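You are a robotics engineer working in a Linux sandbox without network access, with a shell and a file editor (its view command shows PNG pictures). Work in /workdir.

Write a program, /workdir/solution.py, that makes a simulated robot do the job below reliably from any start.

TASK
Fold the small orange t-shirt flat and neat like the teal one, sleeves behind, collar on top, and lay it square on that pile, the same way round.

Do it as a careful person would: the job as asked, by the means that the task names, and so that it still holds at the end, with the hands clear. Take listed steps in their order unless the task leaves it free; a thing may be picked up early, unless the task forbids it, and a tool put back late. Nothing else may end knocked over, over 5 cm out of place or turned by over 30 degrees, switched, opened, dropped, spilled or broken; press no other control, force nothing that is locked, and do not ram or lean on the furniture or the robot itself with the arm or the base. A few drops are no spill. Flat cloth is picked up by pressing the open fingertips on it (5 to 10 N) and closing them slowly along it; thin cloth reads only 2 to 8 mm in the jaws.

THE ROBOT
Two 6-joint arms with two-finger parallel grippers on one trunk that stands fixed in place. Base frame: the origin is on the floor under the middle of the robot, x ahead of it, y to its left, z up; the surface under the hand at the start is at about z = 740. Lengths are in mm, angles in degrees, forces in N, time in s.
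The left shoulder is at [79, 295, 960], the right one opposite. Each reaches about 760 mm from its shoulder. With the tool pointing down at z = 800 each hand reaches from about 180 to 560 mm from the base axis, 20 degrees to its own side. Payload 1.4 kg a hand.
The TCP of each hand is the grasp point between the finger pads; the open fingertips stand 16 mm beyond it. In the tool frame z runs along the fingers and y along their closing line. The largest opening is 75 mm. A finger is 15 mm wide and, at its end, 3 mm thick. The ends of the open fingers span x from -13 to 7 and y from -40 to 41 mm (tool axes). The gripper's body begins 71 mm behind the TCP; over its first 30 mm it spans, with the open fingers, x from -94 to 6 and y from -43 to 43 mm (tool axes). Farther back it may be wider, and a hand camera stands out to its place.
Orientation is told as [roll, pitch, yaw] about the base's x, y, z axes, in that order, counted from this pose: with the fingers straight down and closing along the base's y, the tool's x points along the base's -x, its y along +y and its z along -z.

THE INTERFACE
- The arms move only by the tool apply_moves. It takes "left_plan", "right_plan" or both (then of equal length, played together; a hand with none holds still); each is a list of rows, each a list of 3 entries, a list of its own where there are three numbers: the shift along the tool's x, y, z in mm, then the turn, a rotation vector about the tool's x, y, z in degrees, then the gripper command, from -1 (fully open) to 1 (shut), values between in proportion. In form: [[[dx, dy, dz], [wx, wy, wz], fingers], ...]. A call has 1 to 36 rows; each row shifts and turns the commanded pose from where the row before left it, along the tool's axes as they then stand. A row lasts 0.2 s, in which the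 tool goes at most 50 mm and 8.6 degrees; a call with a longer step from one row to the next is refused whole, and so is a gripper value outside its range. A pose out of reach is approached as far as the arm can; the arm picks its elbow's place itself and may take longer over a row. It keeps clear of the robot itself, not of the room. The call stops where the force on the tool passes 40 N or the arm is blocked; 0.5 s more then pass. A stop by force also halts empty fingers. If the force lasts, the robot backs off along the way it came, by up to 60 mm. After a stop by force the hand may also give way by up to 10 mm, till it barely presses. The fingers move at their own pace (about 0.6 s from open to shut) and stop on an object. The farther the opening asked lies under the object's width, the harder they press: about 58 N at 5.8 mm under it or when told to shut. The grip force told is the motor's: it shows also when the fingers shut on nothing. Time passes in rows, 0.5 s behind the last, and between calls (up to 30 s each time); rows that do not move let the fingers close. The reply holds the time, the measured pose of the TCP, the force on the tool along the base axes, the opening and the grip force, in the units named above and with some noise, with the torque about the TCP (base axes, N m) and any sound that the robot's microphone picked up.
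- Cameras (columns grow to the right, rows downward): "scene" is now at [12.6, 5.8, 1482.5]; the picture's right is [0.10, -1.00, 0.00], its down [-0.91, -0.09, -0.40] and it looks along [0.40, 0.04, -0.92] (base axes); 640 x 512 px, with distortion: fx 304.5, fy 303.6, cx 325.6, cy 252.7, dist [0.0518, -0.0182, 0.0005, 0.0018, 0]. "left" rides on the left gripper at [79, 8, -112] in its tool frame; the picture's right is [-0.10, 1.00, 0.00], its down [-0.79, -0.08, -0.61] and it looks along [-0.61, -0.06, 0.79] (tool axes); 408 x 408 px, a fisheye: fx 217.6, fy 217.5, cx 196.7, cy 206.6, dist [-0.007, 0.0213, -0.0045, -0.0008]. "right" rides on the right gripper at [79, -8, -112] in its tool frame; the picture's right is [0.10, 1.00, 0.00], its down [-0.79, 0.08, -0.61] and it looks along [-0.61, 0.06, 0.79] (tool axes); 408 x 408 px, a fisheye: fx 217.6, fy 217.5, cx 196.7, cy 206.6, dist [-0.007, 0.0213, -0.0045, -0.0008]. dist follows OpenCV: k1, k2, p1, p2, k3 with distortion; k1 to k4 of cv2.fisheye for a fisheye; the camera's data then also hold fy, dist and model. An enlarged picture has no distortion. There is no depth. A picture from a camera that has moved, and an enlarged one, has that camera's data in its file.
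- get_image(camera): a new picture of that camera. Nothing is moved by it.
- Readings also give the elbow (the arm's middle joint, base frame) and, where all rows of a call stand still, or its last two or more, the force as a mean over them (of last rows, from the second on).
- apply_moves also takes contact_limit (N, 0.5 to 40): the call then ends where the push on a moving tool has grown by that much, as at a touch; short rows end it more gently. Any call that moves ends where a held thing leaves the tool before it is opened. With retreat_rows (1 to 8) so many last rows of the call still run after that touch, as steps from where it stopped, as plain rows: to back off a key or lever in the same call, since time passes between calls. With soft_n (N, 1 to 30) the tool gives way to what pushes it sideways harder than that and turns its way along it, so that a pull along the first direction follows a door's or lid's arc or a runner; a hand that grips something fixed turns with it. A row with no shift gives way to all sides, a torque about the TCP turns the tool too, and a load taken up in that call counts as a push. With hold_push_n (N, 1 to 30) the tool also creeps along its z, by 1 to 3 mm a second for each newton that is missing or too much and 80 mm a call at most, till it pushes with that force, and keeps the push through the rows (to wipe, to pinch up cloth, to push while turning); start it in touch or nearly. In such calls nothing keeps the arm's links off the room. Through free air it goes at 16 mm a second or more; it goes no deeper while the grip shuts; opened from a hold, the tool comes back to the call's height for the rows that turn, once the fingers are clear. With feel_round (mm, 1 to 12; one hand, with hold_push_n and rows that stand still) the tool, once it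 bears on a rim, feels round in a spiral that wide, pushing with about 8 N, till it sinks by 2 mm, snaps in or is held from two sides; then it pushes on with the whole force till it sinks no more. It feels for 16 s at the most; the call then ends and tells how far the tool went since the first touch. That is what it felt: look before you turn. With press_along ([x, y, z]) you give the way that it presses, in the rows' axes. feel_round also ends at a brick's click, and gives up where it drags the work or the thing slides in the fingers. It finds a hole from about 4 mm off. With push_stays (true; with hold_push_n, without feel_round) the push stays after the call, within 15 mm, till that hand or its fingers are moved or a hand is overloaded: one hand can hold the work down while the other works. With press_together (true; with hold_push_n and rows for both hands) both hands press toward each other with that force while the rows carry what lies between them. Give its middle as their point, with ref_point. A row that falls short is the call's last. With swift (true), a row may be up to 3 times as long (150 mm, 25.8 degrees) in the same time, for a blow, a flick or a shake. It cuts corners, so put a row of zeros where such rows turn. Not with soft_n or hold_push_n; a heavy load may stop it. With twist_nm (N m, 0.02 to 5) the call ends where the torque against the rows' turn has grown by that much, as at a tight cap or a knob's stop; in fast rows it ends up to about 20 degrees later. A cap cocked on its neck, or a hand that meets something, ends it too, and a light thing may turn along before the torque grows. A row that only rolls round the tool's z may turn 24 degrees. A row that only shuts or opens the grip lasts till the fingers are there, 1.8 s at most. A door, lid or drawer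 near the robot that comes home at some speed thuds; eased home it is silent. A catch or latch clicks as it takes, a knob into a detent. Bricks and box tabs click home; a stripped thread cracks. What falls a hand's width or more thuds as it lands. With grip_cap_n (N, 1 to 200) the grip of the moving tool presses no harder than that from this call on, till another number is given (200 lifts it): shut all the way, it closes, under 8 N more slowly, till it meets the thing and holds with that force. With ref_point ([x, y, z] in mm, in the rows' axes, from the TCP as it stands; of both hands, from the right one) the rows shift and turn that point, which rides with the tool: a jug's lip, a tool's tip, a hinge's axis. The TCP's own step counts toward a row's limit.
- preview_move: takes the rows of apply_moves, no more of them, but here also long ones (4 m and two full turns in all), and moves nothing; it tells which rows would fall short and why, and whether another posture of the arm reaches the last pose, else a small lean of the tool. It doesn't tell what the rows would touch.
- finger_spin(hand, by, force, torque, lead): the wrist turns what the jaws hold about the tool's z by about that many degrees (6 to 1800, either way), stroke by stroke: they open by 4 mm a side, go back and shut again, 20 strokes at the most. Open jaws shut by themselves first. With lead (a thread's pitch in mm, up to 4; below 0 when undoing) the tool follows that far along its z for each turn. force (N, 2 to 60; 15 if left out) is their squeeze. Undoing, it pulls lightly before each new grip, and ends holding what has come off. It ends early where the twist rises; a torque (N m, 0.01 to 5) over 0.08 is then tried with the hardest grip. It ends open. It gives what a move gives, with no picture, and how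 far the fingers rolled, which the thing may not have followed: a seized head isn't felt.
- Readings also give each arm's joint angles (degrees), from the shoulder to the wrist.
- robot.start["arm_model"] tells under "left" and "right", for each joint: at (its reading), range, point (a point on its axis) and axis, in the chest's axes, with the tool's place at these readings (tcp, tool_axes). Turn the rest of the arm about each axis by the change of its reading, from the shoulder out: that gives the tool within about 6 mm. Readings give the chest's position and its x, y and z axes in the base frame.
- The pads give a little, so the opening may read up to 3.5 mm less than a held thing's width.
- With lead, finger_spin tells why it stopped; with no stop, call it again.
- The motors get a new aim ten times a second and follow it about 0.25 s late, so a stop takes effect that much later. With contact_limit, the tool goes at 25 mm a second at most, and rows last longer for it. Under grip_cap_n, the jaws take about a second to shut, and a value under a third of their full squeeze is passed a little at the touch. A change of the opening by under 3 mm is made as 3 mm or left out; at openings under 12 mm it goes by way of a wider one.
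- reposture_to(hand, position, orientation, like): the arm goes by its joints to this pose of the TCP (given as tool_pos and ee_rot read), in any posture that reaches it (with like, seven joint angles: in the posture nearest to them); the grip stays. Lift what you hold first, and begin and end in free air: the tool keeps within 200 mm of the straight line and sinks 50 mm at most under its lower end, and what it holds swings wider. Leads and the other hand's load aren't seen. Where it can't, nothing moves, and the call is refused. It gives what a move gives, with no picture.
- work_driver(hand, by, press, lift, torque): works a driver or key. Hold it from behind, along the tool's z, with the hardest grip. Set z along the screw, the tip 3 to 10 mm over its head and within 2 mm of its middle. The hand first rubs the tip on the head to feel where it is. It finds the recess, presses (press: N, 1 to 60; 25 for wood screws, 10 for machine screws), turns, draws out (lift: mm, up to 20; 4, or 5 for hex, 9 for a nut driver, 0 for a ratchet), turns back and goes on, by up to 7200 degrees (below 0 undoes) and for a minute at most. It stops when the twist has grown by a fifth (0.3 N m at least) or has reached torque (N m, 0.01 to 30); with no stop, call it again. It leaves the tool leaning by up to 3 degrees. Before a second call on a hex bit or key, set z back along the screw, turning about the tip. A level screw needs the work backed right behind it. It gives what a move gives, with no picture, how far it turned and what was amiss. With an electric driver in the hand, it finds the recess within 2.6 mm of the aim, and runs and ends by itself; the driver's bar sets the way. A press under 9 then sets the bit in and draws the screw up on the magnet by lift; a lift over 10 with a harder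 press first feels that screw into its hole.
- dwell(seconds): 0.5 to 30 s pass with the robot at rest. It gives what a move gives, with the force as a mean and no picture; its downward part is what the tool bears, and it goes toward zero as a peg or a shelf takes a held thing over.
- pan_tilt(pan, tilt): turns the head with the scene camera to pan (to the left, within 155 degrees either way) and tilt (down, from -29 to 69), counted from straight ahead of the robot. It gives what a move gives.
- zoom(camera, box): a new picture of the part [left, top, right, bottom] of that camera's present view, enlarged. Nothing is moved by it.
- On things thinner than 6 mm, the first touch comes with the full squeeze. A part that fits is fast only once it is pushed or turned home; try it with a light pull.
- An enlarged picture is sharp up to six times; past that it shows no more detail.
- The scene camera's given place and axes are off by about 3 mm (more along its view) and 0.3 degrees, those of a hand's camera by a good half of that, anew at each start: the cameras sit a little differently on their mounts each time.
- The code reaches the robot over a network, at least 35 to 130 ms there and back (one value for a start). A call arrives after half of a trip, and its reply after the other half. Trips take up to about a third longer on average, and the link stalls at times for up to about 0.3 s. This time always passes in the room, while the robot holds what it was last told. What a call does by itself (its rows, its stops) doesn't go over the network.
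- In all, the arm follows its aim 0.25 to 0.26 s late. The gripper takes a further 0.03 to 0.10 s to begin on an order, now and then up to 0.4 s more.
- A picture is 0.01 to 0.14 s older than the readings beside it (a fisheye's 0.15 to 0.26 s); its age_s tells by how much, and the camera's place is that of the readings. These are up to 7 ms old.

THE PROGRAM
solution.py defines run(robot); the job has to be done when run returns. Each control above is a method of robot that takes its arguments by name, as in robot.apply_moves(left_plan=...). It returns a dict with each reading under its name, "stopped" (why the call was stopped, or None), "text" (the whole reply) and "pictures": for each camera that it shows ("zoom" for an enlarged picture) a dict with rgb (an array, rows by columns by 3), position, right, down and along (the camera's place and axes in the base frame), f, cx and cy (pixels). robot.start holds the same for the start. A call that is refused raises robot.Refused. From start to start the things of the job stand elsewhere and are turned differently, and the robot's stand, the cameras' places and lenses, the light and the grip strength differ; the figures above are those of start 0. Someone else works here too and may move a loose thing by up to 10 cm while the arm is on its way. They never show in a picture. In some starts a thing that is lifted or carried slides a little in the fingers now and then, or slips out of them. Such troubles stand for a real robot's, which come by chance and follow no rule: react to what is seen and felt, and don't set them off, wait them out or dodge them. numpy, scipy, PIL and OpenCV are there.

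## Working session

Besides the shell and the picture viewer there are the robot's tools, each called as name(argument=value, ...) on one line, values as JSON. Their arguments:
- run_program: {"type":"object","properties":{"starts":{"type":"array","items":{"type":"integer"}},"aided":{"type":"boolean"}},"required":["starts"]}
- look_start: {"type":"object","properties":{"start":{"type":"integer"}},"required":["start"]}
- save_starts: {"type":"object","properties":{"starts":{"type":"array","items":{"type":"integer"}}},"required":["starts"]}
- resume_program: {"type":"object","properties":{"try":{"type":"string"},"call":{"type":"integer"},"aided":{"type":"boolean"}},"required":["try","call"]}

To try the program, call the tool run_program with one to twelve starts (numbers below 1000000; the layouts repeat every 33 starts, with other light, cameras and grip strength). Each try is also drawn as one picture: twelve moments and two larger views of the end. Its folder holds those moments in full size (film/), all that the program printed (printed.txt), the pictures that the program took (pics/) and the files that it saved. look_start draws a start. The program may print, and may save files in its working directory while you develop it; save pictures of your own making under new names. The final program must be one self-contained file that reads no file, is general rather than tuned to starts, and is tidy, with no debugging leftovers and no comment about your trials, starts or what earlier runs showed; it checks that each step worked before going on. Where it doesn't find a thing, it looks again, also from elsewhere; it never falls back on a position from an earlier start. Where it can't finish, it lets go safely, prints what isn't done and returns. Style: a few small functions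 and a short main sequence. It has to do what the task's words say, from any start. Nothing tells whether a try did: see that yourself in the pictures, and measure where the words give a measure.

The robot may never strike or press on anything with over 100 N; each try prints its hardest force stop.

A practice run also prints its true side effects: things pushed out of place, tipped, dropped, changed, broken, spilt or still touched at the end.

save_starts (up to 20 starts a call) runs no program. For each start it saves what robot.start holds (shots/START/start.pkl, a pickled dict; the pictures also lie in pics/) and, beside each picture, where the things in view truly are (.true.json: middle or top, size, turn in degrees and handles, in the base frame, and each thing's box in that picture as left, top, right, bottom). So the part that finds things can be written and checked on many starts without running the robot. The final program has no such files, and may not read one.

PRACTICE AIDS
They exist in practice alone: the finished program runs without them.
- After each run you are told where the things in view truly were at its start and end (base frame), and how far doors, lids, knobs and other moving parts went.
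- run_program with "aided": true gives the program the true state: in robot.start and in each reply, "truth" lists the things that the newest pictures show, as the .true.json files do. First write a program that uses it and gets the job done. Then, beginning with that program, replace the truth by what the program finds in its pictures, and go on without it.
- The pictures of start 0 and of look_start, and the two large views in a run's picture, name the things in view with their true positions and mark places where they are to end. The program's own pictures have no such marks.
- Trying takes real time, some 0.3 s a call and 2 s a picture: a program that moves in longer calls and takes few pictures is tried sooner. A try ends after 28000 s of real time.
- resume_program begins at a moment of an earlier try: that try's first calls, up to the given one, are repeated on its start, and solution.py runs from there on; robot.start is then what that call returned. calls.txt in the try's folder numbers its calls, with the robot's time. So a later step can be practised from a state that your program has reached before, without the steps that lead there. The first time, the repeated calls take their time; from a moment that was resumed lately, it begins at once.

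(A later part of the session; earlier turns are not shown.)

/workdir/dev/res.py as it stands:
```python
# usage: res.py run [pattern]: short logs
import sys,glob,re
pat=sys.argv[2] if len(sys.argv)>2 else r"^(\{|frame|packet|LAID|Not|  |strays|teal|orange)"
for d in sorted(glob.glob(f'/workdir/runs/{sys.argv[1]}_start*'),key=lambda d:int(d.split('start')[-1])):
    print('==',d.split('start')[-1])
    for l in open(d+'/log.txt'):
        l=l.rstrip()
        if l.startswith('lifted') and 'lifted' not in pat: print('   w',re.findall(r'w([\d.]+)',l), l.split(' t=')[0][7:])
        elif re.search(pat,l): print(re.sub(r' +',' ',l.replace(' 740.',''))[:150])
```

run_program(starts=[33,35,38,39,44,47,49,51,54,57,58,65])

```text
start 33: the program ran to its end; ended at 242 s after 191 calls; force stops 0; side effects: none; picture: runs/043_start33/film.png
truly, at the start (base frame, mm): small orange t-shirt middle [445.0, 68.0, 742.0], its own corners (two of the hem, then the upper outer ends) [[697.0, 201.0, 742.0], [652.0, -129.0, 742.0], [297.0, -167.0, 743.0], [365.0, 333.0, 743.0]], the middle of its top edge [244.0, 95.0, 742.0], 100% lying open; folded teal t-shirt middle [449.0, -390.0, 771.0], turned 114.0 degrees; folded yellow t-shirt middle [437.0, -386.0, 750.0], turned 112.0 degrees
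truly, at the end (base frame, mm): small orange t-shirt middle [467.0, -393.0, 796.0], its own corners (two of the hem, then the upper outer ends) [[378.0, -452.0, 795.0], [373.0, -416.0, 800.0], [466.0, -459.0, 802.0], [514.0, -432.0, 792.0]], the middle of its top edge [367.0, -431.0, 793.0], 25% lying open; folded teal t-shirt middle [454.0, -385.0, 771.0], turned 111.0 degrees; folded yellow t-shirt middle [446.0, -377.0, 750.0], turned 107.0 degrees

start 35: the program ran to its end; ended at 254 s after 182 calls; force stops 0; side effects: none; picture: runs/043_start35/film.png
truly, at the start (base frame, mm): small orange t-shirt middle [428.0, 81.0, 742.0], its own corners (two of the hem, then the upper outer ends) [[642.0, 270.0, 742.0], [675.0, -62.0, 742.0], [338.0, -181.0, 743.0], [289.0, 321.0, 743.0]], the middle of its top edge [226.0, 62.0, 742.0], 100% lying open; folded teal t-shirt middle [430.0, -476.0, 771.0], turned 122.0 degrees; folded yellow t-shirt middle [419.0, -471.0, 750.0], turned 119.0 degrees
truly, at the end (base frame, mm): small orange t-shirt middle [448.0, -468.0, 795.0], its own corners (two of the hem, then the upper outer ends) [[391.0, -547.0, 799.0], [356.0, -504.0, 799.0], [435.0, -472.0, 787.0], [509.0, -483.0, 791.0]], the middle of its top edge [357.0, -528.0, 788.0], 27% lying open; folded teal t-shirt middle [440.0, -453.0, 771.0], turned 124.0 degrees; folded yellow t-shirt middle [431.0, -438.0, 750.0], turned 119.0 degrees

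start 38: the program ran to its end; ended at 318 s after 227 calls; force stops 0; side effects: none; picture: runs/043_start38/film.png
truly, at the start (base frame, mm): small orange t-shirt middle [420.0, -47.0, 742.0], its own corners (two of the hem, then the upper outer ends) [[676.0, 78.0, 742.0], [620.0, -250.0, 742.0], [265.0, -277.0, 743.0], [349.0, 221.0, 743.0]], the middle of its top edge [220.0, -13.0, 742.0], 100% lying open; folded teal t-shirt middle [420.0, -565.0, 771.0], turned 110.0 degrees; folded yellow t-shirt middle [407.0, -564.0, 750.0], turned 107.0 degrees
truly, at the end (base frame, mm): small orange t-shirt middle [421.0, -570.0, 795.0], its own corners (two of the hem, then the upper outer ends) [[353.0, -614.0, 792.0], [340.0, -568.0, 795.0], [418.0, -563.0, 786.0], [451.0, -591.0, 791.0]], the middle of its top edge [307.0, -629.0, 778.0], 29% lying open; folded teal t-shirt middle [409.0, -558.0, 771.0], turned 108.0 degrees; folded yellow t-shirt middle [416.0, -551.0, 750.0], turned 107.0 degrees

start 39: the program ran to its end; ended at 221 s after 171 calls; force stops 0; side effects: none; picture: runs/043_start39/film.png
truly, at the start (base frame, mm): small orange t-shirt middle [498.0, 158.0, 742.0], its own corners (two of the hem, then the upper outer ends) [[736.0, 315.0, 742.0], [722.0, -18.0, 742.0], [372.0, -89.0, 743.0], [394.0, 415.0, 743.0]], the middle of its top edge [295.0, 167.0, 742.0], 100% lying open; folded teal t-shirt middle [442.0, -287.0, 771.0], turned 61.0 degrees; folded yellow t-shirt middle [439.0, -280.0, 750.0], turned 59.0 degrees
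truly, at the end (base frame, mm): small orange t-shirt middle [456.0, -303.0, 795.0], its own corners (two of the hem, then the upper outer ends) [[344.0, -297.0, 796.0], [373.0, -248.0, 791.0], [412.0, -354.0, 808.0], [478.0, -361.0, 791.0]], the middle of its top edge [352.0, -266.0, 791.0], 26% lying open

start 44: the program ran to its end; ended at 308 s after 217 calls; force stops 0; side effects: child pile was pushed out of place; picture: runs/043_start44/film.png
truly, at the start (base frame, mm): small orange t-shirt middle [427.0, -14.0, 742.0], its own corners (two of the hem, then the upper outer ends) [[623.0, 193.0, 742.0], [686.0, -134.0, 742.0], [362.0, -284.0, 743.0], [267.0, 212.0, 743.0]], the middle of its top edge [228.0, -53.0, 742.0], 100% lying open; folded teal t-shirt middle [333.0, -455.0, 771.0], turned 109.0 degrees; folded yellow t-shirt middle [320.0, -454.0, 750.0], turned 107.0 degrees
truly, at the end (base frame, mm): small orange t-shirt middle [374.0, -461.0, 794.0], its own corners (two of the hem, then the upper outer ends) [[308.0, -530.0, 789.0], [273.0, -479.0, 797.0], [381.0, -522.0, 805.0], [428.0, -503.0, 798.0]], the middle of its top edge [280.0, -521.0, 783.0], 28% lying open; folded teal t-shirt middle [360.0, -438.0, 771.0], turned 118.0 degrees; folded yellow t-shirt middle [361.0, -419.0, 750.0], turned 111.0 degrees

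start 47: the program ran to its end; ended at 256 s after 184 calls; force stops 0; side effects: none; picture: runs/043_start47/film.png
truly, at the start (base frame, mm): small orange t-shirt middle [447.0, -19.0, 742.0], its own corners (two of the hem, then the upper outer ends) [[712.0, 86.0, 742.0], [631.0, -237.0, 742.0], [274.0, -235.0, 743.0], [398.0, 254.0, 743.0]], the middle of its top edge [250.0, 31.0, 742.0], 100% lying open; folded teal t-shirt middle [444.0, -491.0, 771.0], turned 67.0 degrees; folded yellow t-shirt middle [439.0, -484.0, 750.0], turned 65.0 degrees
truly, at the end (base frame, mm): small orange t-shirt middle [424.0, -493.0, 796.0], its own corners (two of the hem, then the upper outer ends) [[322.0, -462.0, 797.0], [336.0, -433.0, 794.0], [388.0, -533.0, 806.0], [454.0, -530.0, 790.0]], the middle of its top edge [337.0, -439.0, 794.0], 25% lying open; folded teal t-shirt middle [425.0, -480.0, 771.0], turned 66.0 degrees; folded yellow t-shirt middle [433.0, -468.0, 750.0], turned 68.0 degrees

start 49: the program ran to its end; ended at 209 s after 167 calls; force stops 0; side effects: none; picture: runs/043_start49/film.png
truly, at the start (base frame, mm): small orange t-shirt middle [443.0, 90.0, 742.0], its own corners (two of the hem, then the upper outer ends) [[679.0, 249.0, 742.0], [669.0, -83.0, 742.0], [321.0, -159.0, 743.0], [336.0, 346.0, 743.0]], the middle of its top edge [240.0, 96.0, 742.0], 100% lying open; folded teal t-shirt middle [436.0, -288.0, 771.0], turned 101.0 degrees; folded yellow t-shirt middle [422.0, -289.0, 750.0], turned 98.0 degrees
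truly, at the end (base frame, mm): small orange t-shirt middle [454.0, -281.0, 792.0], its own corners (two of the hem, then the upper outer ends) [[357.0, -311.0, 797.0], [343.0, -275.0, 794.0], [436.0, -322.0, 791.0], [501.0, -352.0, 746.0]], the middle of its top edge [346.0, -284.0, 797.0], 27% lying open

start 51: the program ran to its end; ended at 263 s after 188 calls; force stops 0; side effects: none; picture: runs/043_start51/film.png
truly, at the start (base frame, mm): small orange t-shirt middle [445.0, 132.0, 742.0], its own corners (two of the hem, then the upper outer ends) [[654.0, 326.0, 742.0], [695.0, -5.0, 742.0], [362.0, -133.0, 743.0], [300.0, 368.0, 743.0]], the middle of its top edge [244.0, 107.0, 742.0], 100% lying open; folded teal t-shirt middle [355.0, -295.0, 771.0], turned 78.0 degrees; folded yellow t-shirt middle [347.0, -282.0, 750.0], turned 76.0 degrees
truly, at the end (base frame, mm): small orange t-shirt middle [369.0, -312.0, 794.0], its own corners (two of the hem, then the upper outer ends) [[273.0, -338.0, 796.0], [261.0, -288.0, 793.0], [358.0, -355.0, 795.0], [359.0, -331.0, 786.0]], the middle of its top edge [259.0, -303.0, 793.0], 27% lying open

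start 54: the program ran to its end; ended at 266 s after 216 calls; force stops 0; side effects: none; picture: runs/043_start54/film.png
truly, at the start (base frame, mm): small orange t-shirt middle [403.0, 85.0, 742.0], its own corners (two of the hem, then the upper outer ends) [[595.0, 296.0, 742.0], [664.0, -29.0, 742.0], [344.0, -186.0, 743.0], [238.0, 307.0, 743.0]], the middle of its top edge [205.0, 42.0, 742.0], 100% lying open; folded teal t-shirt middle [444.0, -333.0, 771.0], turned 122.0 degrees; folded yellow t-shirt middle [432.0, -328.0, 750.0], turned 119.0 degrees
truly, at the end (base frame, mm): small orange t-shirt middle [462.0, -323.0, 796.0], its own corners (two of the hem, then the upper outer ends) [[387.0, -393.0, 800.0], [358.0, -342.0, 797.0], [477.0, -308.0, 801.0], [495.0, -384.0, 791.0]], the middle of its top edge [360.0, -358.0, 787.0], 26% lying open

start 57: the program ran to its end; ended at 462 s after 323 calls; force stops 0; side effects: none; picture: runs/043_start57/film.png
truly, at the start (base frame, mm): small orange t-shirt middle [487.0, -34.0, 742.0], its own corners (two of the hem, then the upper outer ends) [[698.0, 158.0, 742.0], [736.0, -173.0, 742.0], [401.0, -298.0, 743.0], [344.0, 204.0, 743.0]], the middle of its top edge [285.0, -57.0, 742.0], 100% lying open; folded teal t-shirt middle [428.0, -560.0, 771.0], turned 85.0 degrees; folded yellow t-shirt middle [418.0, -547.0, 750.0], turned 83.0 degrees
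truly, at the end (base frame, mm): small orange t-shirt middle [409.0, 117.0, 747.0], its own corners (two of the hem, then the upper outer ends) [[260.0, -32.0, 757.0], [215.0, -11.0, 762.0], [517.0, 128.0, 750.0], [471.0, 223.0, 762.0]], the middle of its top edge [556.0, 248.0, 742.0], 51% lying open; folded teal t-shirt middle [428.0, -560.0, 771.0], turned 85.0 degrees; folded yellow t-shirt middle [418.0, -547.0, 750.0], turned 83.0 degrees

start 58: the program ran to its end; ended at 437 s after 344 calls; force stops 0; side effects: none; picture: runs/043_start58/film.png
truly, at the start (base frame, mm): small orange t-shirt middle [511.0, -51.0, 742.0], its own corners (two of the hem, then the upper outer ends) [[764.0, 81.0, 742.0], [717.0, -249.0, 742.0], [362.0, -285.0, 743.0], [433.0, 215.0, 743.0]], the middle of its top edge [310.0, -23.0, 742.0], 100% lying open
truly, at the end (base frame, mm): small orange t-shirt middle [319.0, 37.0, 748.0], its own corners (two of the hem, then the upper outer ends) [[361.0, -197.0, 756.0], [321.0, -176.0, 770.0], [350.0, 141.0, 758.0], [241.0, 133.0, 763.0]], the middle of its top edge [323.0, 239.0, 742.0], 45% lying open

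start 65: the program ran to its end; ended at 363 s after 275 calls; force stops 0; side effects: child pile was pushed out of place; picture: runs/043_start65/film.png
truly, at the start (base frame, mm): small orange t-shirt middle [429.0, -59.0, 742.0], its own corners (two of the hem, then the upper outer ends) [[671.0, 92.0, 742.0], [649.0, -240.0, 742.0], [297.0, -303.0, 743.0], [331.0, 201.0, 743.0]], the middle of its top edge [227.0, -45.0, 742.0], 100% lying open; folded teal t-shirt middle [307.0, -510.0, 771.0], turned 87.0 degrees; folded yellow t-shirt middle [297.0, -498.0, 750.0], turned 84.0 degrees
truly, at the end (base frame, mm): small orange t-shirt middle [329.0, -529.0, 793.0], its own corners (two of the hem, then the upper outer ends) [[238.0, -560.0, 792.0], [217.0, -468.0, 785.0], [312.0, -515.0, 786.0], [350.0, -607.0, 779.0]], the middle of its top edge [225.0, -522.0, 786.0], 28% lying open; folded teal t-shirt middle [341.0, -504.0, 771.0], turned 91.0 degrees; folded yellow t-shirt middle [351.0, -490.0, 750.0], turned 89.0 degrees
```

```bash
cd /workdir; python3 dev/res.py 043 "^(\{|packet|LAID|Not|  |strays|orange)"
```

```text
== 33
{}
   w ['2.9', '2.6'] [-3.2  6.3]
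   w ['2.6', '3.9'] [-0.9  2.7]
   w ['2.6', '3.1'] [-0.9  2.7]
packet [336. -2.] 4.5 [223. 184.]
   w ['2.1', '4.2'] [-0.9  2.7]
LAID [4. 2.] 1.0 [223. 190.] [-109. -92.] [114. 96.]
orange [ 464. -247. ] 6.4 [223. 190.] goal [ 453. -382.] 25
orange [ 424. -248. ] 5.1 [221. 189.] goal [ 453. -382.] 25
orange [ 459. -391. ] 25.2 [221. 192.] goal [ 453. -382.] 25
== 35
{'two': {'h': 105}}
   w ['1.8', '3.6'] [-5.9 -0.2]
   w ['3.6', '3.6'] [-0.4 -4.6]
   w ['2.9', '2.6'] [-0.4 -4.6]
packet [325. -12.] -0.7 [232. 184.]
   w ['5.5', '4.4'] [-0.4 -4.6]
LAID [-5. -2.] -0.6 [221. 208.] [-115. -103.] [106. 106.]
orange [ 457. -257. ] 10.5 [221. 208.] goal [ 425. -475.] 30
orange [ 357. -266. ] 8.0 [220. 208.] goal [ 425. -475.] 30
orange [ 437. -469. ] 38.3 [218. 210.] goal [ 425. -475.] 30
== 38
{'half': [86, 84]}
   w ['2.0', '3.5'] [-2.1 -8.3]
   w ['3.0', '2.0'] [ 0.1 -9. ]
 stopped: None ["right hand out of reach, approached as far as the arm can: row 1 (row 1: the arm would meet the robot's body; short by 4.0 mm and 0.0
 !! off left [622. -5. 840.] [-19. 3. -32.] ["left joints allow a turn about the tool's z of: [30.0, -150.0]", "right joints allow a turn about the to
 !! off right [635. -74. 838.] [-20. -2. -31.] ["left joints allow a turn about the tool's z of: [100.0, -140.0]", "right joints allow a turn about th
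 !! margin left [657. 64. 761.] 516.0 [ 83. 20. 43. -14. -19.]
 !! margin left [657. 64. 738.] 514.0 [ 84. 24. 39. -14. -19.]
 !! margin left [657. 64. 725.] 514.0 [ 85. 24. 37. -14. -19.]
 !! margin left [657. 64. 761.] 516.0 [ 83. 20. 43. -14. -19.]
   w ['3.2', '2.8'] [ 0.1 -9. ]
 stopped: None ["right hand out of reach, approached as far as the arm can: row 3 (row 3: the arm would meet the robot's body; short by 6.0 mm and 0.0
packet [299. -1.] -2.8 [233. 196.]
   w ['6.0', '4.5'] [ 0.1 -9. ]
LAID [-15. 3.] -3.5 [250. 208.] [-138. -98.] [111. 111.]
orange [ 445. -253. ] -2.3 [250. 208.] goal [ 397. -565.] 15
orange [ 364. -245. ] -4.7 [246. 208.] goal [ 397. -565.] 15
orange [ 394. -569. ] 20.6 [244. 204.] goal [ 397. -565.] 15
== 39
{'half': [86, 84], 'two': {'h': 105}}
   w ['2.8', '3.7'] [ 0.4 -9.9]
 !! off left [273. 239. 731.] [34. -8. 12.] ["left joints allow a turn about the tool's z of: [130.0, -120.0]", "right joints allow a turn about the t
   w ['2.2', '3.4'] [  2.1 -10.1]
   w ['3.1', '3.1'] [  2.1 -10.1]
packet [336. 1.] -2.2 [223. 185.]
   w ['3.1', '5.0'] [  2.1 -10.1]
 !! margin left [ 573. -233. 795.] 517.0 [ 95. 14. 4. -44. -46.]
 !! off left [ 573. -233. 795.] [ -0. -12. 41.] ["left joints allow a turn about the tool's z of: [70.0, 0.0]", "right joints allow a turn about the t
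 !! margin left [ 573. -233. 795.] 517.0 [ 95. 14. 4. -44. -46.]
LAID [3. 8.] -4.4 [226. 195.] [-109. -86.] [119. 114.]
orange [ 460. -252. ] -30.4 [226. 195.] goal [ 445. -282.] -32
strays 30 t=209/1509 | r [ 537 -121 850] e[-1 0 6] F[-5 -1 -1] w75.0
orange [ 445. -299. ] -18.0 [228. 199.] goal [ 445. -282.] -32
== 44
{}
   w ['1.9', '3.4'] [-0.8  3.6]
 !! off left [272. 173. 731.] [ 32. -12. 12.] ["left joints allow a turn about the tool's z of: [130.0, -120.0]", "right joints allow a turn about the
   w ['1.9', '1.5'] [0.6 2.4]
   w ['1.9', '3.4'] [0.6 2.4]
packet [329. -1.] 1.6 [233. 198.]
   w ['0.0', '5.3'] [0.6 2.4]
packet [338. -3.] 0.3 [231. 201.]
   w ['2.3', '5.3'] [0.6 2.4]
LAID [ 5. -9.] 5.2 [234. 215.] [-112. -117.] [121. 95.]
orange [ 477. -271. ] 1.2 [234. 215.] goal [ 342. -458.] 24
orange [ 321. -281. ] 4.5 [228. 215.] goal [ 342. -458.] 24
orange [ 359. -459. ] 32.2 [225. 213.] goal [ 342. -458.] 24
== 47
{'two': {'h': 105}}
   w ['1.9', '3.8'] [-2.3 -3.3]
   w ['3.1', '3.6'] [-2.5 -1.1]
   w ['2.8', '2.8'] [-2.5 -1.1]
packet [330. -1.] 6.5 [231. 182.]
   w ['4.4', '4.3'] [-2.5 -1.1]
LAID [1. 2.] -0.9 [227. 187.] [-112. -91.] [115. 97.]
orange [ 462. -257. ] -12.4 [227. 187.] goal [ 439. -490.] -24
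orange [ 412. -492. ] -22.1 [229. 185.] goal [ 439. -490.] -24
== 49
{'half': [86, 84]}
   w ['1.7', '3.6'] [-8.6 -7.9]
   w ['1.9', '3.6'] [ -5.1 -10.6]
   w ['3.0', '2.3'] [ -5.1 -10.6]
packet [330. -12.] 1.2 [220. 211.]
   w ['1.9', '5.5'] [ -5.1 -10.6]
LAID [ 2. -18.] 4.7 [219. 201.] [-114. -120.] [109. 80.]
orange [ 442. -284. ] 10.9 [219. 201.] goal [ 432. -310.] 15
== 51
{'half': [86, 84], 'two': {'h': 105}}
   w ['2.9', '1.4'] [ 0.5 -4.6]
 !! off left [268. 213. 732.] [36. -9. 12.] ["left joints allow a turn about the tool's z of: [130.0, -120.0]", "right joints allow a turn about the t
   w ['3.1', '3.6'] [ 0.1 -6. ]
   w ['3.6', '3.4'] [ 0.1 -6. ]
packet [324. -4.] 2.1 [238. 192.]
   w ['2.4', '4.8'] [ 0.1 -6. ]
LAID [ 1. -6.] 2.5 [225. 202.] [-110. -107.] [112. 93.]
orange [ 468. -259. ] -2.8 [225. 202.] goal [ 353. -303.] -9
orange [ 358. -265. ] 5.7 [224. 202.] goal [ 353. -303.] -9
orange [ 361. -317. ] 6.0 [228. 202.] goal [ 353. -303.] -9
== 54
{}
   w ['1.8', '3.5'] [-5.8 -7.9]
   w ['0.0', '3.5'] [-2.2 -8.2]
   w ['2.9', '3.7'] [-0.1 -8.1]
   w ['3.1', '2.6'] [-0.1 -8.1]
packet [335. -2.] -3.0 [226. 181.]
   w ['6.6', '2.6'] [-0.1 -8.1]
LAID [1. 6.] -5.2 [223. 203.] [-114. -95.] [118. 116.]
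orange [ 447. -261. ] 17.1 [223. 203.] goal [ 440. -333.] 26
orange [ 418. -263. ] 11.2 [223. 202.] goal [ 440. -333.] 26
orange [ 450. -335. ] 26.9 [223. 201.] goal [ 440. -333.] 26
== 57
{'two': {'h': 105}}
   w ['2.0', '3.5'] [-4.3 -1.8]
 !! off left [273. 172. 729.] [ 33. -12. 14.] ["left joints allow a turn about the tool's z of: [130.0, -120.0]", "right joints allow a turn about the
   w ['3.1', '3.5'] [-1.5  0.2]
 stopped: None ['left hand out of reach, approached as far as the arm can: row 19 (row 19: the arm would meet the other arm; short by 16.0 mm and 2.0 
 stopped: stopped in row 1 (left hand): the arm was blocked (arm near the other arm); the commanded pose is now the measured one ['left hand out of re
 stopped: None ['left hand out of reach, approached as far as the arm can: row 1 (row 1: the arm would meet the other arm; short by 22.0 mm and 3.0 de
 stopped: None ['left hand out of reach, approached as far as the arm can: row 19 (row 19: the arm would meet the other arm; short by 17.0 mm and 2.0 
 stopped: stopped in row 1 (left hand): the arm was blocked (arm near the other arm); the commanded pose is now the measured one ['left hand out of re
 stopped: None ['left hand out of reach, approached as far as the arm can: row 1 (row 1: the arm would meet the other arm; short by 23.0 mm and 3.0 de
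 stopped: None ['left hand out of reach, approached as far as the arm can: row 1 (row 1: the arm would meet the other arm; short by 13.0 mm and 0.0 de
 !! off right [547. 199. 758.] [19. 7. 78.] ["left joints allow a turn about the tool's z of: [130.0, -110.0]", "right joints allow a turn about the t
 !! off right [528. 192. 761.] [26. 10. 82.] ["left joints allow a turn about the tool's z of: [130.0, -110.0]", "right joints allow a turn about the 
 !! off right [528. 192. 738.] [ 31. 11. 104.] ["left joints allow a turn about the tool's z of: [130.0, -110.0]", "right joints allow a turn about th
 !! off right [528. 192. 738.] [ 31. 11. 104.] ["left joints allow a turn about the tool's z of: [130.0, -110.0]", "right joints allow a turn about th
 !! off right [528. 192. 761.] [27. 11. 82.] ["left joints allow a turn about the tool's z of: [130.0, -110.0]", "right joints allow a turn about the 
 !! off right [516. 188. 761.] [31. 12. 83.] ["left joints allow a turn about the tool's z of: [130.0, -110.0]", "right joints allow a turn about the 
 !! off right [516. 188. 738.] [ 34. 12. 105.] ["left joints allow a turn about the tool's z of: [130.0, -110.0]", "right joints allow a turn about th
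 !! off right [516. 188. 738.] [ 34. 12. 105.] ["left joints allow a turn about the tool's z of: [130.0, -110.0]", "right joints allow a turn about th
 !! off right [516. 188. 761.] [30. 12. 82.] ["right joints allow a turn about the tool's z of: [130.0, -100.0]", 'stops so far: 2']
 !! off right [513. 187. 761.] [30. 12. 82.] ["right joints allow a turn about the tool's z of: [130.0, -100.0]", 'stops so far: 2']
 !! off right [513. 187. 738.] [ 34. 12. 106.] ["right joints allow a turn about the tool's z of: [80.0, -100.0]", 'stops so far: 2']
 !! off right [513. 187. 738.] [ 35. 12. 106.] ["left joints allow a turn about the tool's z of: [130.0, -110.0]", "right joints allow a turn about th
 !! off right [513. 187. 758.] [30. 12. 85.] ["left joints allow a turn about the tool's z of: [130.0, -110.0]", "right joints allow a turn about the 
   w ['2.0', '0.0'] [-1.5  0.2]
 !! off right [513. 187. 758.] [30. 12. 86.] ["left joints allow a turn about the tool's z of: [130.0, -110.0]", "right joints allow a turn about the 
 stopped: None ['right hand out of reach, approached as far as the arm can: row 1 (row 1: the arm would meet the other arm; short by 15.0 mm and 0.0 d
 stopped: None ['right hand out of reach, approached as far as the arm can: row 1 (row 1: the arm would meet the other arm; short by 3.0 mm and 0.0 de
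 !! off right [568. 177. 758.] [17. 7. 55.] ["left joints allow a turn about the tool's z of: [130.0, -110.0]", "right joints allow a turn about the t
 !! off right [551. 171. 761.] [25. 11. 60.] ["left joints allow a turn about the tool's z of: [130.0, -110.0]", "right joints allow a turn about the 
 !! off right [551. 171. 738.] [27. 12. 82.] ["left joints allow a turn about the tool's z of: [130.0, -110.0]", "right joints allow a turn about the 
 !! off right [551. 171. 738.] [27. 12. 82.] ["left joints allow a turn about the tool's z of: [130.0, -110.0]", "right joints allow a turn about the 
 !! off right [551. 171. 761.] [24. 12. 60.] ["left joints allow a turn about the tool's z of: [130.0, -110.0]", "right joints allow a turn about the 
 !! off right [541. 165. 761.] [26. 14. 62.] ["left joints allow a turn about the tool's z of: [130.0, -110.0]", "right joints allow a turn about the 
 !! off right [541. 165. 738.] [28. 14. 84.] ["left joints allow a turn about the tool's z of: [130.0, -110.0]", "right joints allow a turn about the 
 !! off right [541. 165. 738.] [28. 14. 84.] ["left joints allow a turn about the tool's z of: [130.0, -110.0]", "right joints allow a turn about the 
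 !! off right [541. 165. 738.] [29. 15. 84.] ["left joints allow a turn about the tool's z of: [130.0, -110.0]", "right joints allow a turn about the 
 !! off right [541. 165. 758.] [25. 14. 64.] ["left joints allow a turn about the tool's z of: [130.0, -110.0]", "right joints allow a turn about the 
   w ['2.6', '0.0'] [-1.5  0.2]
 !! off right [541. 165. 758.] [25. 14. 64.] ["left joints allow a turn about the tool's z of: [130.0, -110.0]", "right joints allow a turn about the 
 stopped: None ['right hand out of reach, approached as far as the arm can: row 1 (row 1: the arm would meet the other arm; short by 15.0 mm and 0.0 d
 stopped: None ['right hand out of reach, approached as far as the arm can: row 1 (row 1: the arm would meet the other arm; short by 3.0 mm and 0.0 de
 stopped: None ['right hand out of reach, approached as far as the arm can: row 1 (row 1: the arm would meet the other arm; short by 3.0 mm and 0.0 de
 stopped: None ['left hand out of reach, approached as far as the arm can: row 19 (row 19: the arm would meet the other arm; short by 11.0 mm and 3.0 
 stopped: stopped in row 1 (left hand): the arm was blocked (arm near the other arm); the commanded pose is now the measured one ['left hand out of re
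 !! margin right [ 74. 162. 761.] 498.0 [ 70. 44. 86. 6. -131.]
 stopped: stopped in row 1 (left hand): the arm was blocked (arm near the other arm); the commanded pose is now the measured one ['left hand out of re
 stopped: None ['left hand out of reach, approached as far as the arm can: row 1 (row 1: the arm would meet the other arm; short by 31.0 mm and 0.0 de
 stopped: None ['right hand out of reach, approached as far as the arm can: row 1 (row 1: the arm would meet the other arm; short by 4.0 mm and 0.0 de
 stopped: None ['right hand out of reach, approached as far as the arm can: row 1 (row 1: the arm would meet the other arm; short by 9.0 mm and 0.0 de
 stopped: stopped in row 1 (left hand): the arm was blocked (arm near the other arm); the commanded pose is now the measured one ['left hand out of re
   w ['2.0', '0.0'] [-1.5  0.2]
 stopped: None ['left hand out of reach, approached as far as the arm can: row 25 (row 25: the arm would meet the other arm; short by 17.0 mm and 4.0 
 stopped: None ['right hand out of reach, approached as far as the arm can: row 1 (row 1: the arm would meet the other arm; short by 35.0 mm and 1.0 d
 stopped: stopped in row 2 (left hand): the arm was blocked (arm near the other arm); the commanded pose is now the measured one []
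 stopped: None ['left hand out of reach, approached as far as the arm can: row 2 (row 2: the arm would meet the other arm; short by 15.0 mm and 0.0 de
 stopped: None ['left hand out of reach, approached as far as the arm can: row 25 (row 25: the arm would meet the other arm; short by 18.0 mm and 4.0 
 stopped: None ['right hand out of reach, approached as far as the arm can: row 1 (row 1: the arm would meet the other arm; short by 41.0 mm and 1.0 d
 stopped: None ['left hand out of reach, approached as far as the arm can: row 1 (row 1: the arm would meet the other arm; short by 8.0 mm and 0.0 deg
 stopped: None ['left hand out of reach, approached as far as the arm can: row 1 (row 1: the arm would meet the other arm; short by 8.0 mm and 0.0 deg
 stopped: None ['left hand out of reach, approached as far as the arm can: row 1 (row 1: the arm would meet the other arm; short by 3.0 mm and 0.0 deg
 stopped: None ['right hand out of reach, approached as far as the arm can: row 24 (row 24: the arm would meet the other arm; short by 7.0 mm and 0.0 
 stopped: None ['right hand out of reach, approached as far as the arm can: row 1 (row 1: the arm would meet the other arm; short by 41.0 mm and 2.0 d
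 stopped: None ['left hand out of reach, approached as far as the arm can: row 1 (row 1: the arm would meet the other arm; short by 9.0 mm and 0.0 deg
 stopped: None ['left hand out of reach, approached as far as the arm can: row 1 (row 1: the arm would meet the other arm; short by 9.0 mm and 0.0 deg
 stopped: None ['left hand out of reach, approached as far as the arm can: row 1 (row 1: the arm would meet the other arm; short by 3.0 mm and 0.0 deg
 stopped: None ['left hand out of reach, approached as far as the arm can: row 19 (row 19: the arm would meet the other arm; short by 8.0 mm and 2.0 d
 stopped: stopped in row 1 (left hand): the arm was blocked (arm near the other arm); the commanded pose is now the measured one ['left hand out of re
 !! margin right [ 85. 167. 761.] 513.0 [ 79. 26. 96. 3. -129.]
 stopped: stopped in row 1 (left hand): the arm was blocked (arm near the other arm); the commanded pose is now the measured one ['left hand out of re
 stopped: None ['left hand out of reach, approached as far as the arm can: row 3 (row 3: the arm would meet the other arm; short by 10.0 mm and 0.0 de
< truncated lines 187-209 >
...t the other arm; short by 13.0 mm and 0.0 de
 !! margin left [ 402. -156. 758.] 515.0 [ 86. 22. 65. -60. -82.]
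 stopped: None ["right hand out of reach, approached as far as the arm can: row 1 (row 1: the arm would meet the robot's body; short by 6.0 mm and 0.0
 stopped: None ["right hand out of reach, approached as far as the arm can: row 1 (row 1: the arm would meet the robot's body; short by 25.0 mm and 0.
 stopped: None ["right hand out of reach, approached as far as the arm can: row 1 (row 1: the arm would meet the robot's body; short by 10.0 mm and 0.
 stopped: None ["right hand out of reach, approached as far as the arm can: row 1 (row 1: the arm would meet the robot's body; short by 7.0 mm and 0.0
 stopped: None ["right hand out of reach, approached as far as the arm can: row 1 (row 1: the arm would meet the robot's body; short by 7.0 mm and 0.0
 stopped: None ["right hand out of reach, approached as far as the arm can: row 1 (row 1: the arm would meet the robot's body; short by 25.0 mm and 0.
 stopped: None ["right hand out of reach, approached as far as the arm can: row 1 (row 1: the arm would meet the robot's body; short by 25.0 mm and 0.
 stopped: None ["right hand out of reach, approached as far as the arm can: row 1 (row 1: the arm would meet the robot's body; short by 10.0 mm and 0.
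 stopped: None ["right hand out of reach, approached as far as the arm can: row 1 (row 1: the arm would meet the robot's body; short by 7.0 mm and 0.0
 stopped: None ["right hand out of reach, approached as far as the arm can: row 1 (row 1: the arm would meet the robot's body; short by 7.0 mm and 0.0
 stopped: None ["right hand out of reach, approached as far as the arm can: row 1 (row 1: the arm would meet the robot's body; short by 25.0 mm and 0.
 stopped: None ["right hand out of reach, approached as far as the arm can: row 1 (row 1: the arm would meet the robot's body; short by 25.0 mm and 0.
 stopped: None ["right hand out of reach, approached as far as the arm can: row 1 (row 1: the arm would meet the robot's body; short by 11.0 mm and 0.
 stopped: None ["right hand out of reach, approached as far as the arm can: row 1 (row 1: the arm would meet the robot's body; short by 6.0 mm and 0.0
 stopped: None ["right hand out of reach, approached as far as the arm can: row 1 (row 1: the arm would meet the robot's body; short by 7.0 mm and 0.0
 stopped: None ["right hand out of reach, approached as far as the arm can: row 1 (row 1: the arm would meet the robot's body; short by 26.0 mm and 0.
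   w ['0.0', '0.0'] [-3.9 11.5]
 stopped: None ['left hand out of reach, approached as far as the arm can: row 18 (row 18: the arm would meet the other arm; short by 6.0 mm and 1.0 d
 stopped: stopped in row 1 (left hand): the arm was blocked (arm near the other arm); the commanded pose is now the measured one ['left hand out of re
 stopped: None ['left hand out of reach, approached as far as the arm can: row 1 (row 1: the arm would meet the other arm; short by 24.0 mm and 3.0 de
 stopped: None ['left hand out of reach, approached as far as the arm can: row 2 (row 2: the arm would meet the other arm; short by 13.0 mm and 0.0 de
 stopped: None ['left hand out of reach, approached as far as the arm can: row 18 (row 18: the arm would meet the other arm; short by 6.0 mm and 1.0 d
 stopped: stopped in row 1 (left hand): the arm was blocked (arm near the other arm); the commanded pose is now the measured one ['left hand out of re
 stopped: None ['left hand out of reach, approached as far as the arm can: row 1 (row 1: the arm would meet the other arm; short by 24.0 mm and 3.0 de
 stopped: None ['left hand out of reach, approached as far as the arm can: row 1 (row 1: the arm would meet the other arm; short by 8.0 mm and 0.0 deg
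 stopped: None ['left hand out of reach, approached as far as the arm can: row 4 (row 4: the arm would meet the other arm; short by 14.0 mm and 0.0 de
 stopped: None ['left hand out of reach, approached as far as the arm can: row 18 (row 18: the arm would meet the other arm; short by 6.0 mm and 1.0 d
 stopped: stopped in row 1 (left hand): the arm was blocked (arm near the other arm); the commanded pose is now the measured one ['left hand out of re
 stopped: None ['left hand out of reach, approached as far as the arm can: row 1 (row 1: the arm would meet the other arm; short by 24.0 mm and 3.0 de
 stopped: None ['left hand out of reach, approached as far as the arm can: row 3 (row 3: the arm would meet the other arm; short by 13.0 mm and 0.0 de
 stopped: None ["right hand out of reach, approached as far as the arm can: row 1 (row 1: the arm would meet the robot's body; short by 5.0 mm and 0.0
 stopped: None ["right hand out of reach, approached as far as the arm can: row 1 (row 1: the arm would meet the robot's body; short by 25.0 mm and 0.
 stopped: None ["right hand out of reach, approached as far as the arm can: row 1 (row 1: the arm would meet the robot's body; short by 10.0 mm and 0.
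 stopped: None ["right hand out of reach, approached as far as the arm can: row 1 (row 1: the arm would meet the robot's body; short by 7.0 mm and 0.0
 stopped: None ["right hand out of reach, approached as far as the arm can: row 1 (row 1: the arm would meet the robot's body; short by 7.0 mm and 0.0
 stopped: None ["right hand out of reach, approached as far as the arm can: row 1 (row 1: the arm would meet the robot's body; short by 25.0 mm and 0.
 stopped: None ["right hand out of reach, approached as far as the arm can: row 1 (row 1: the arm would meet the robot's body; short by 25.0 mm and 0.
 stopped: None ["right hand out of reach, approached as far as the arm can: row 1 (row 1: the arm would meet the robot's body; short by 10.0 mm and 0.
 stopped: None ["right hand out of reach, approached as far as the arm can: row 1 (row 1: the arm would meet the robot's body; short by 7.0 mm and 0.0
 stopped: None ["right hand out of reach, approached as far as the arm can: row 1 (row 1: the arm would meet the robot's body; short by 7.0 mm and 0.0
 stopped: None ["right hand out of reach, approached as far as the arm can: row 1 (row 1: the arm would meet the robot's body; short by 24.0 mm and 0.
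 stopped: None ["right hand out of reach, approached as far as the arm can: row 1 (row 1: the arm would meet the robot's body; short by 25.0 mm and 0.
 stopped: None ["right hand out of reach, approached as far as the arm can: row 1 (row 1: the arm would meet the robot's body; short by 10.0 mm and 0.
 stopped: None ["right hand out of reach, approached as far as the arm can: row 1 (row 1: the arm would meet the robot's body; short by 7.0 mm and 0.0
 stopped: None ["right hand out of reach, approached as far as the arm can: row 1 (row 1: the arm would meet the robot's body; short by 7.0 mm and 0.0
 stopped: None ["right hand out of reach, approached as far as the arm can: row 1 (row 1: the arm would meet the robot's body; short by 26.0 mm and 0.
   w ['0.4', '0.7'] [-3.9 11.5]
 stopped: None ['left hand out of reach, approached as far as the arm can: row 18 (row 18: the arm would meet the other arm; short by 6.0 mm and 1.0 d
 stopped: stopped in row 1 (left hand): the arm was blocked (arm near the other arm); the commanded pose is now the measured one ['left hand out of re
 stopped: None ['left hand out of reach, approached as far as the arm can: row 1 (row 1: the arm would meet the other arm; short by 24.0 mm and 3.0 de
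 stopped: None ['left hand out of reach, approached as far as the arm can: row 18 (row 18: the arm would meet the other arm; short by 7.0 mm and 1.0 d
 stopped: stopped in row 1 (left hand): the arm was blocked (arm near the other arm); the commanded pose is now the measured one ['left hand out of re
 stopped: None ['left hand out of reach, approached as far as the arm can: row 1 (row 1: the arm would meet the other arm; short by 24.0 mm and 3.0 de
 stopped: None ['left hand out of reach, approached as far as the arm can: row 1 (row 1: the arm would meet the other arm; short by 8.0 mm and 0.0 deg
 stopped: None ['left hand out of reach, approached as far as the arm can: row 2 (row 2: the arm would meet the other arm; short by 14.0 mm and 0.0 de
 stopped: None ['left hand out of reach, approached as far as the arm can: row 18 (row 18: the arm would meet the other arm; short by 5.0 mm and 1.0 d
 stopped: stopped in row 1 (left hand): the arm was blocked (arm near the other arm); the commanded pose is now the measured one ['left hand out of re
 stopped: None ['left hand out of reach, approached as far as the arm can: row 1 (row 1: the arm would meet the other arm; short by 23.0 mm and 3.0 de
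 stopped: None ['left hand out of reach, approached as far as the arm can: row 2 (row 2: the arm would meet the other arm; short by 13.0 mm and 0.0 de
 stopped: None ["right hand out of reach, approached as far as the arm can: row 2 (row 2: the arm would meet the robot's body; short by 39.0 mm and 0.
 stopped: None ["right hand out of reach, approached as far as the arm can: row 1 (row 1: the arm would meet the robot's body; short by 25.0 mm and 0.
 stopped: None ["right hand out of reach, approached as far as the arm can: row 1 (row 1: the arm would meet the robot's body; short by 12.0 mm and 0.
 stopped: None ["right hand out of reach, approached as far as the arm can: row 1 (row 1: the arm would meet the robot's body; short by 7.0 mm and 0.0
 stopped: None ["right hand out of reach, approached as far as the arm can: row 1 (row 1: the arm would meet the robot's body; short by 7.0 mm and 0.0
 stopped: None ["right hand out of reach, approached as far as the arm can: row 1 (row 1: the arm would meet the robot's body; short by 24.0 mm and 0.
 stopped: None ["right hand out of reach, approached as far as the arm can: row 1 (row 1: the arm would meet the robot's body; short by 24.0 mm and 0.
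 stopped: None ["right hand out of reach, approached as far as the arm can: row 1 (row 1: the arm would meet the robot's body; short by 12.0 mm and 0.
 stopped: None ["right hand out of reach, approached as far as the arm can: row 1 (row 1: the arm would meet the robot's body; short by 7.0 mm and 0.0
 stopped: None ["right hand out of reach, approached as far as the arm can: row 1 (row 1: the arm would meet the robot's body; short by 7.0 mm and 0.0
 stopped: None ["right hand out of reach, approached as far as the arm can: row 1 (row 1: the arm would meet the robot's body; short by 24.0 mm and 0.
 stopped: None ["right hand out of reach, approached as far as the arm can: row 1 (row 1: the arm would meet the robot's body; short by 24.0 mm and 0.
 stopped: None ["right hand out of reach, approached as far as the arm can: row 1 (row 1: the arm would meet the robot's body; short by 11.0 mm and 0.
 stopped: None ["right hand out of reach, approached as far as the arm can: row 1 (row 1: the arm would meet the robot's body; short by 7.0 mm and 0.0
 stopped: None ["right hand out of reach, approached as far as the arm can: row 1 (row 1: the arm would meet the robot's body; short by 7.0 mm and 0.0
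 stopped: None ["right hand out of reach, approached as far as the arm can: row 1 (row 1: the arm would meet the robot's body; short by 26.0 mm and 0.
   w ['0.1', '0.0'] [-3.9 11.5]
 !! off left [ 403. -156. 840.] [-16. 15. -78.] ["left joints allow a turn about the tool's z of: [30.0, -40.0]", "right joints allow a turn about the
 !! off left [270. 440. 980.] [ 12. 17. -74.] ["left joints allow a turn about the tool's z of: [110.0, -130.0]", "right joints allow a turn about the
 stopped: None ['right hand out of reach, approached as far as the arm can: row 18 (row 18: the arm would meet the other arm; short by 9.0 mm and 1.0 
 stopped: stopped in row 1 (left hand): the arm was blocked (arm near the other arm); the commanded pose is now the measured one ['left hand out of re
 stopped: None ['left hand out of reach, approached as far as the arm can: row 1 (row 1: the arm would meet the other arm; short by 24.0 mm and 3.0 de
 stopped: None ['left hand out of reach, approached as far as the arm can: row 3 (row 3: the arm would meet the other arm; short by 13.0 mm and 0.0 de
 stopped: None ['left hand out of reach, approached as far as the arm can: row 18 (row 18: the arm would meet the other arm; short by 7.0 mm and 1.0 d
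 stopped: stopped in row 1 (left hand): the arm was blocked (arm near the other arm); the commanded pose is now the measured one ['left hand out of re
 stopped: None ['left hand out of reach, approached as far as the arm can: row 1 (row 1: the arm would meet the other arm; short by 24.0 mm and 3.0 de
 stopped: None ['left hand out of reach, approached as far as the arm can: row 18 (row 18: the arm would meet the other arm; short by 9.0 mm and 1.0 d
 stopped: stopped in row 1 (left hand): the arm was blocked (arm near the other arm); the commanded pose is now the measured one ['left hand out of re
 stopped: stopped in row 1 (left hand): the arm was blocked (hand on something outside); the commanded pose is now the measured on ['left hand out of 
 stopped: None ["right hand out of reach, approached as far as the arm can: row 1 (row 1: the arm would meet the robot's body; short by 10.0 mm and 0.
 stopped: None ["right hand out of reach, approached as far as the arm can: row 1 (row 1: the arm would meet the robot's body; short by 25.0 mm and 0.
 stopped: None ["right hand out of reach, approached as far as the arm can: row 1 (row 1: the arm would meet the robot's body; short by 12.0 mm and 0.
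 stopped: None ["right hand out of reach, approached as far as the arm can: row 1 (row 1: the arm would meet the robot's body; short by 7.0 mm and 0.0
 stopped: None ["right hand out of reach, approached as far as the arm can: row 1 (row 1: the arm would meet the robot's body; short by 7.0 mm and 0.0
 stopped: None ["right hand out of reach, approached as far as the arm can: row 1 (row 1: the arm would meet the robot's body; short by 25.0 mm and 0.
   w ['2.7', '0.7'] [-3.9 11.5]
Not done: the collar half is not folded over
== 65
{'half': [86, 84], 'two': {'h': 105}}
   w ['0.0', '3.5'] [ 3.4 -8.6]
   w ['2.2', '2.2'] [ 1.1 -8.6]
   w ['0.0', '3.5'] [ 3.5 -6.8]
   w ['0.0', '3.5'] [ 5.2 -5.7]
   w ['1.8', '3.7'] [ 6.8 -5.5]
 !! off left [602. -3. 729.] [17. -2. 32.] ["left joints allow a turn about the tool's z of: [80.0, -150.0]", "right joints allow a turn about the too
 !! off left [585. -1. 729.] [25. -6. 33.] ["left joints allow a turn about the tool's z of: [70.0, -150.0]", "right joints allow a turn about the too
   w ['2.9', '2.2'] [ 6.8 -5.5]
packet [338. -11.] -0.8 [226. 219.]
   w ['4.8', '4.0'] [ 6.8 -5.5]
LAID [ 4. -5.] 0.9 [225. 224.] [-109. -113.] [116. 110.]
orange [ 478. -268. ] -5.9 [226. 224.] goal [ 311. -519.] -3
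orange [ 345. -262. ] -1.4 [222. 223.] goal [ 311. -519.] -3
orange [ 319. -532. ] 8.8 [220. 235.] goal [ 311. -519.] -3
```

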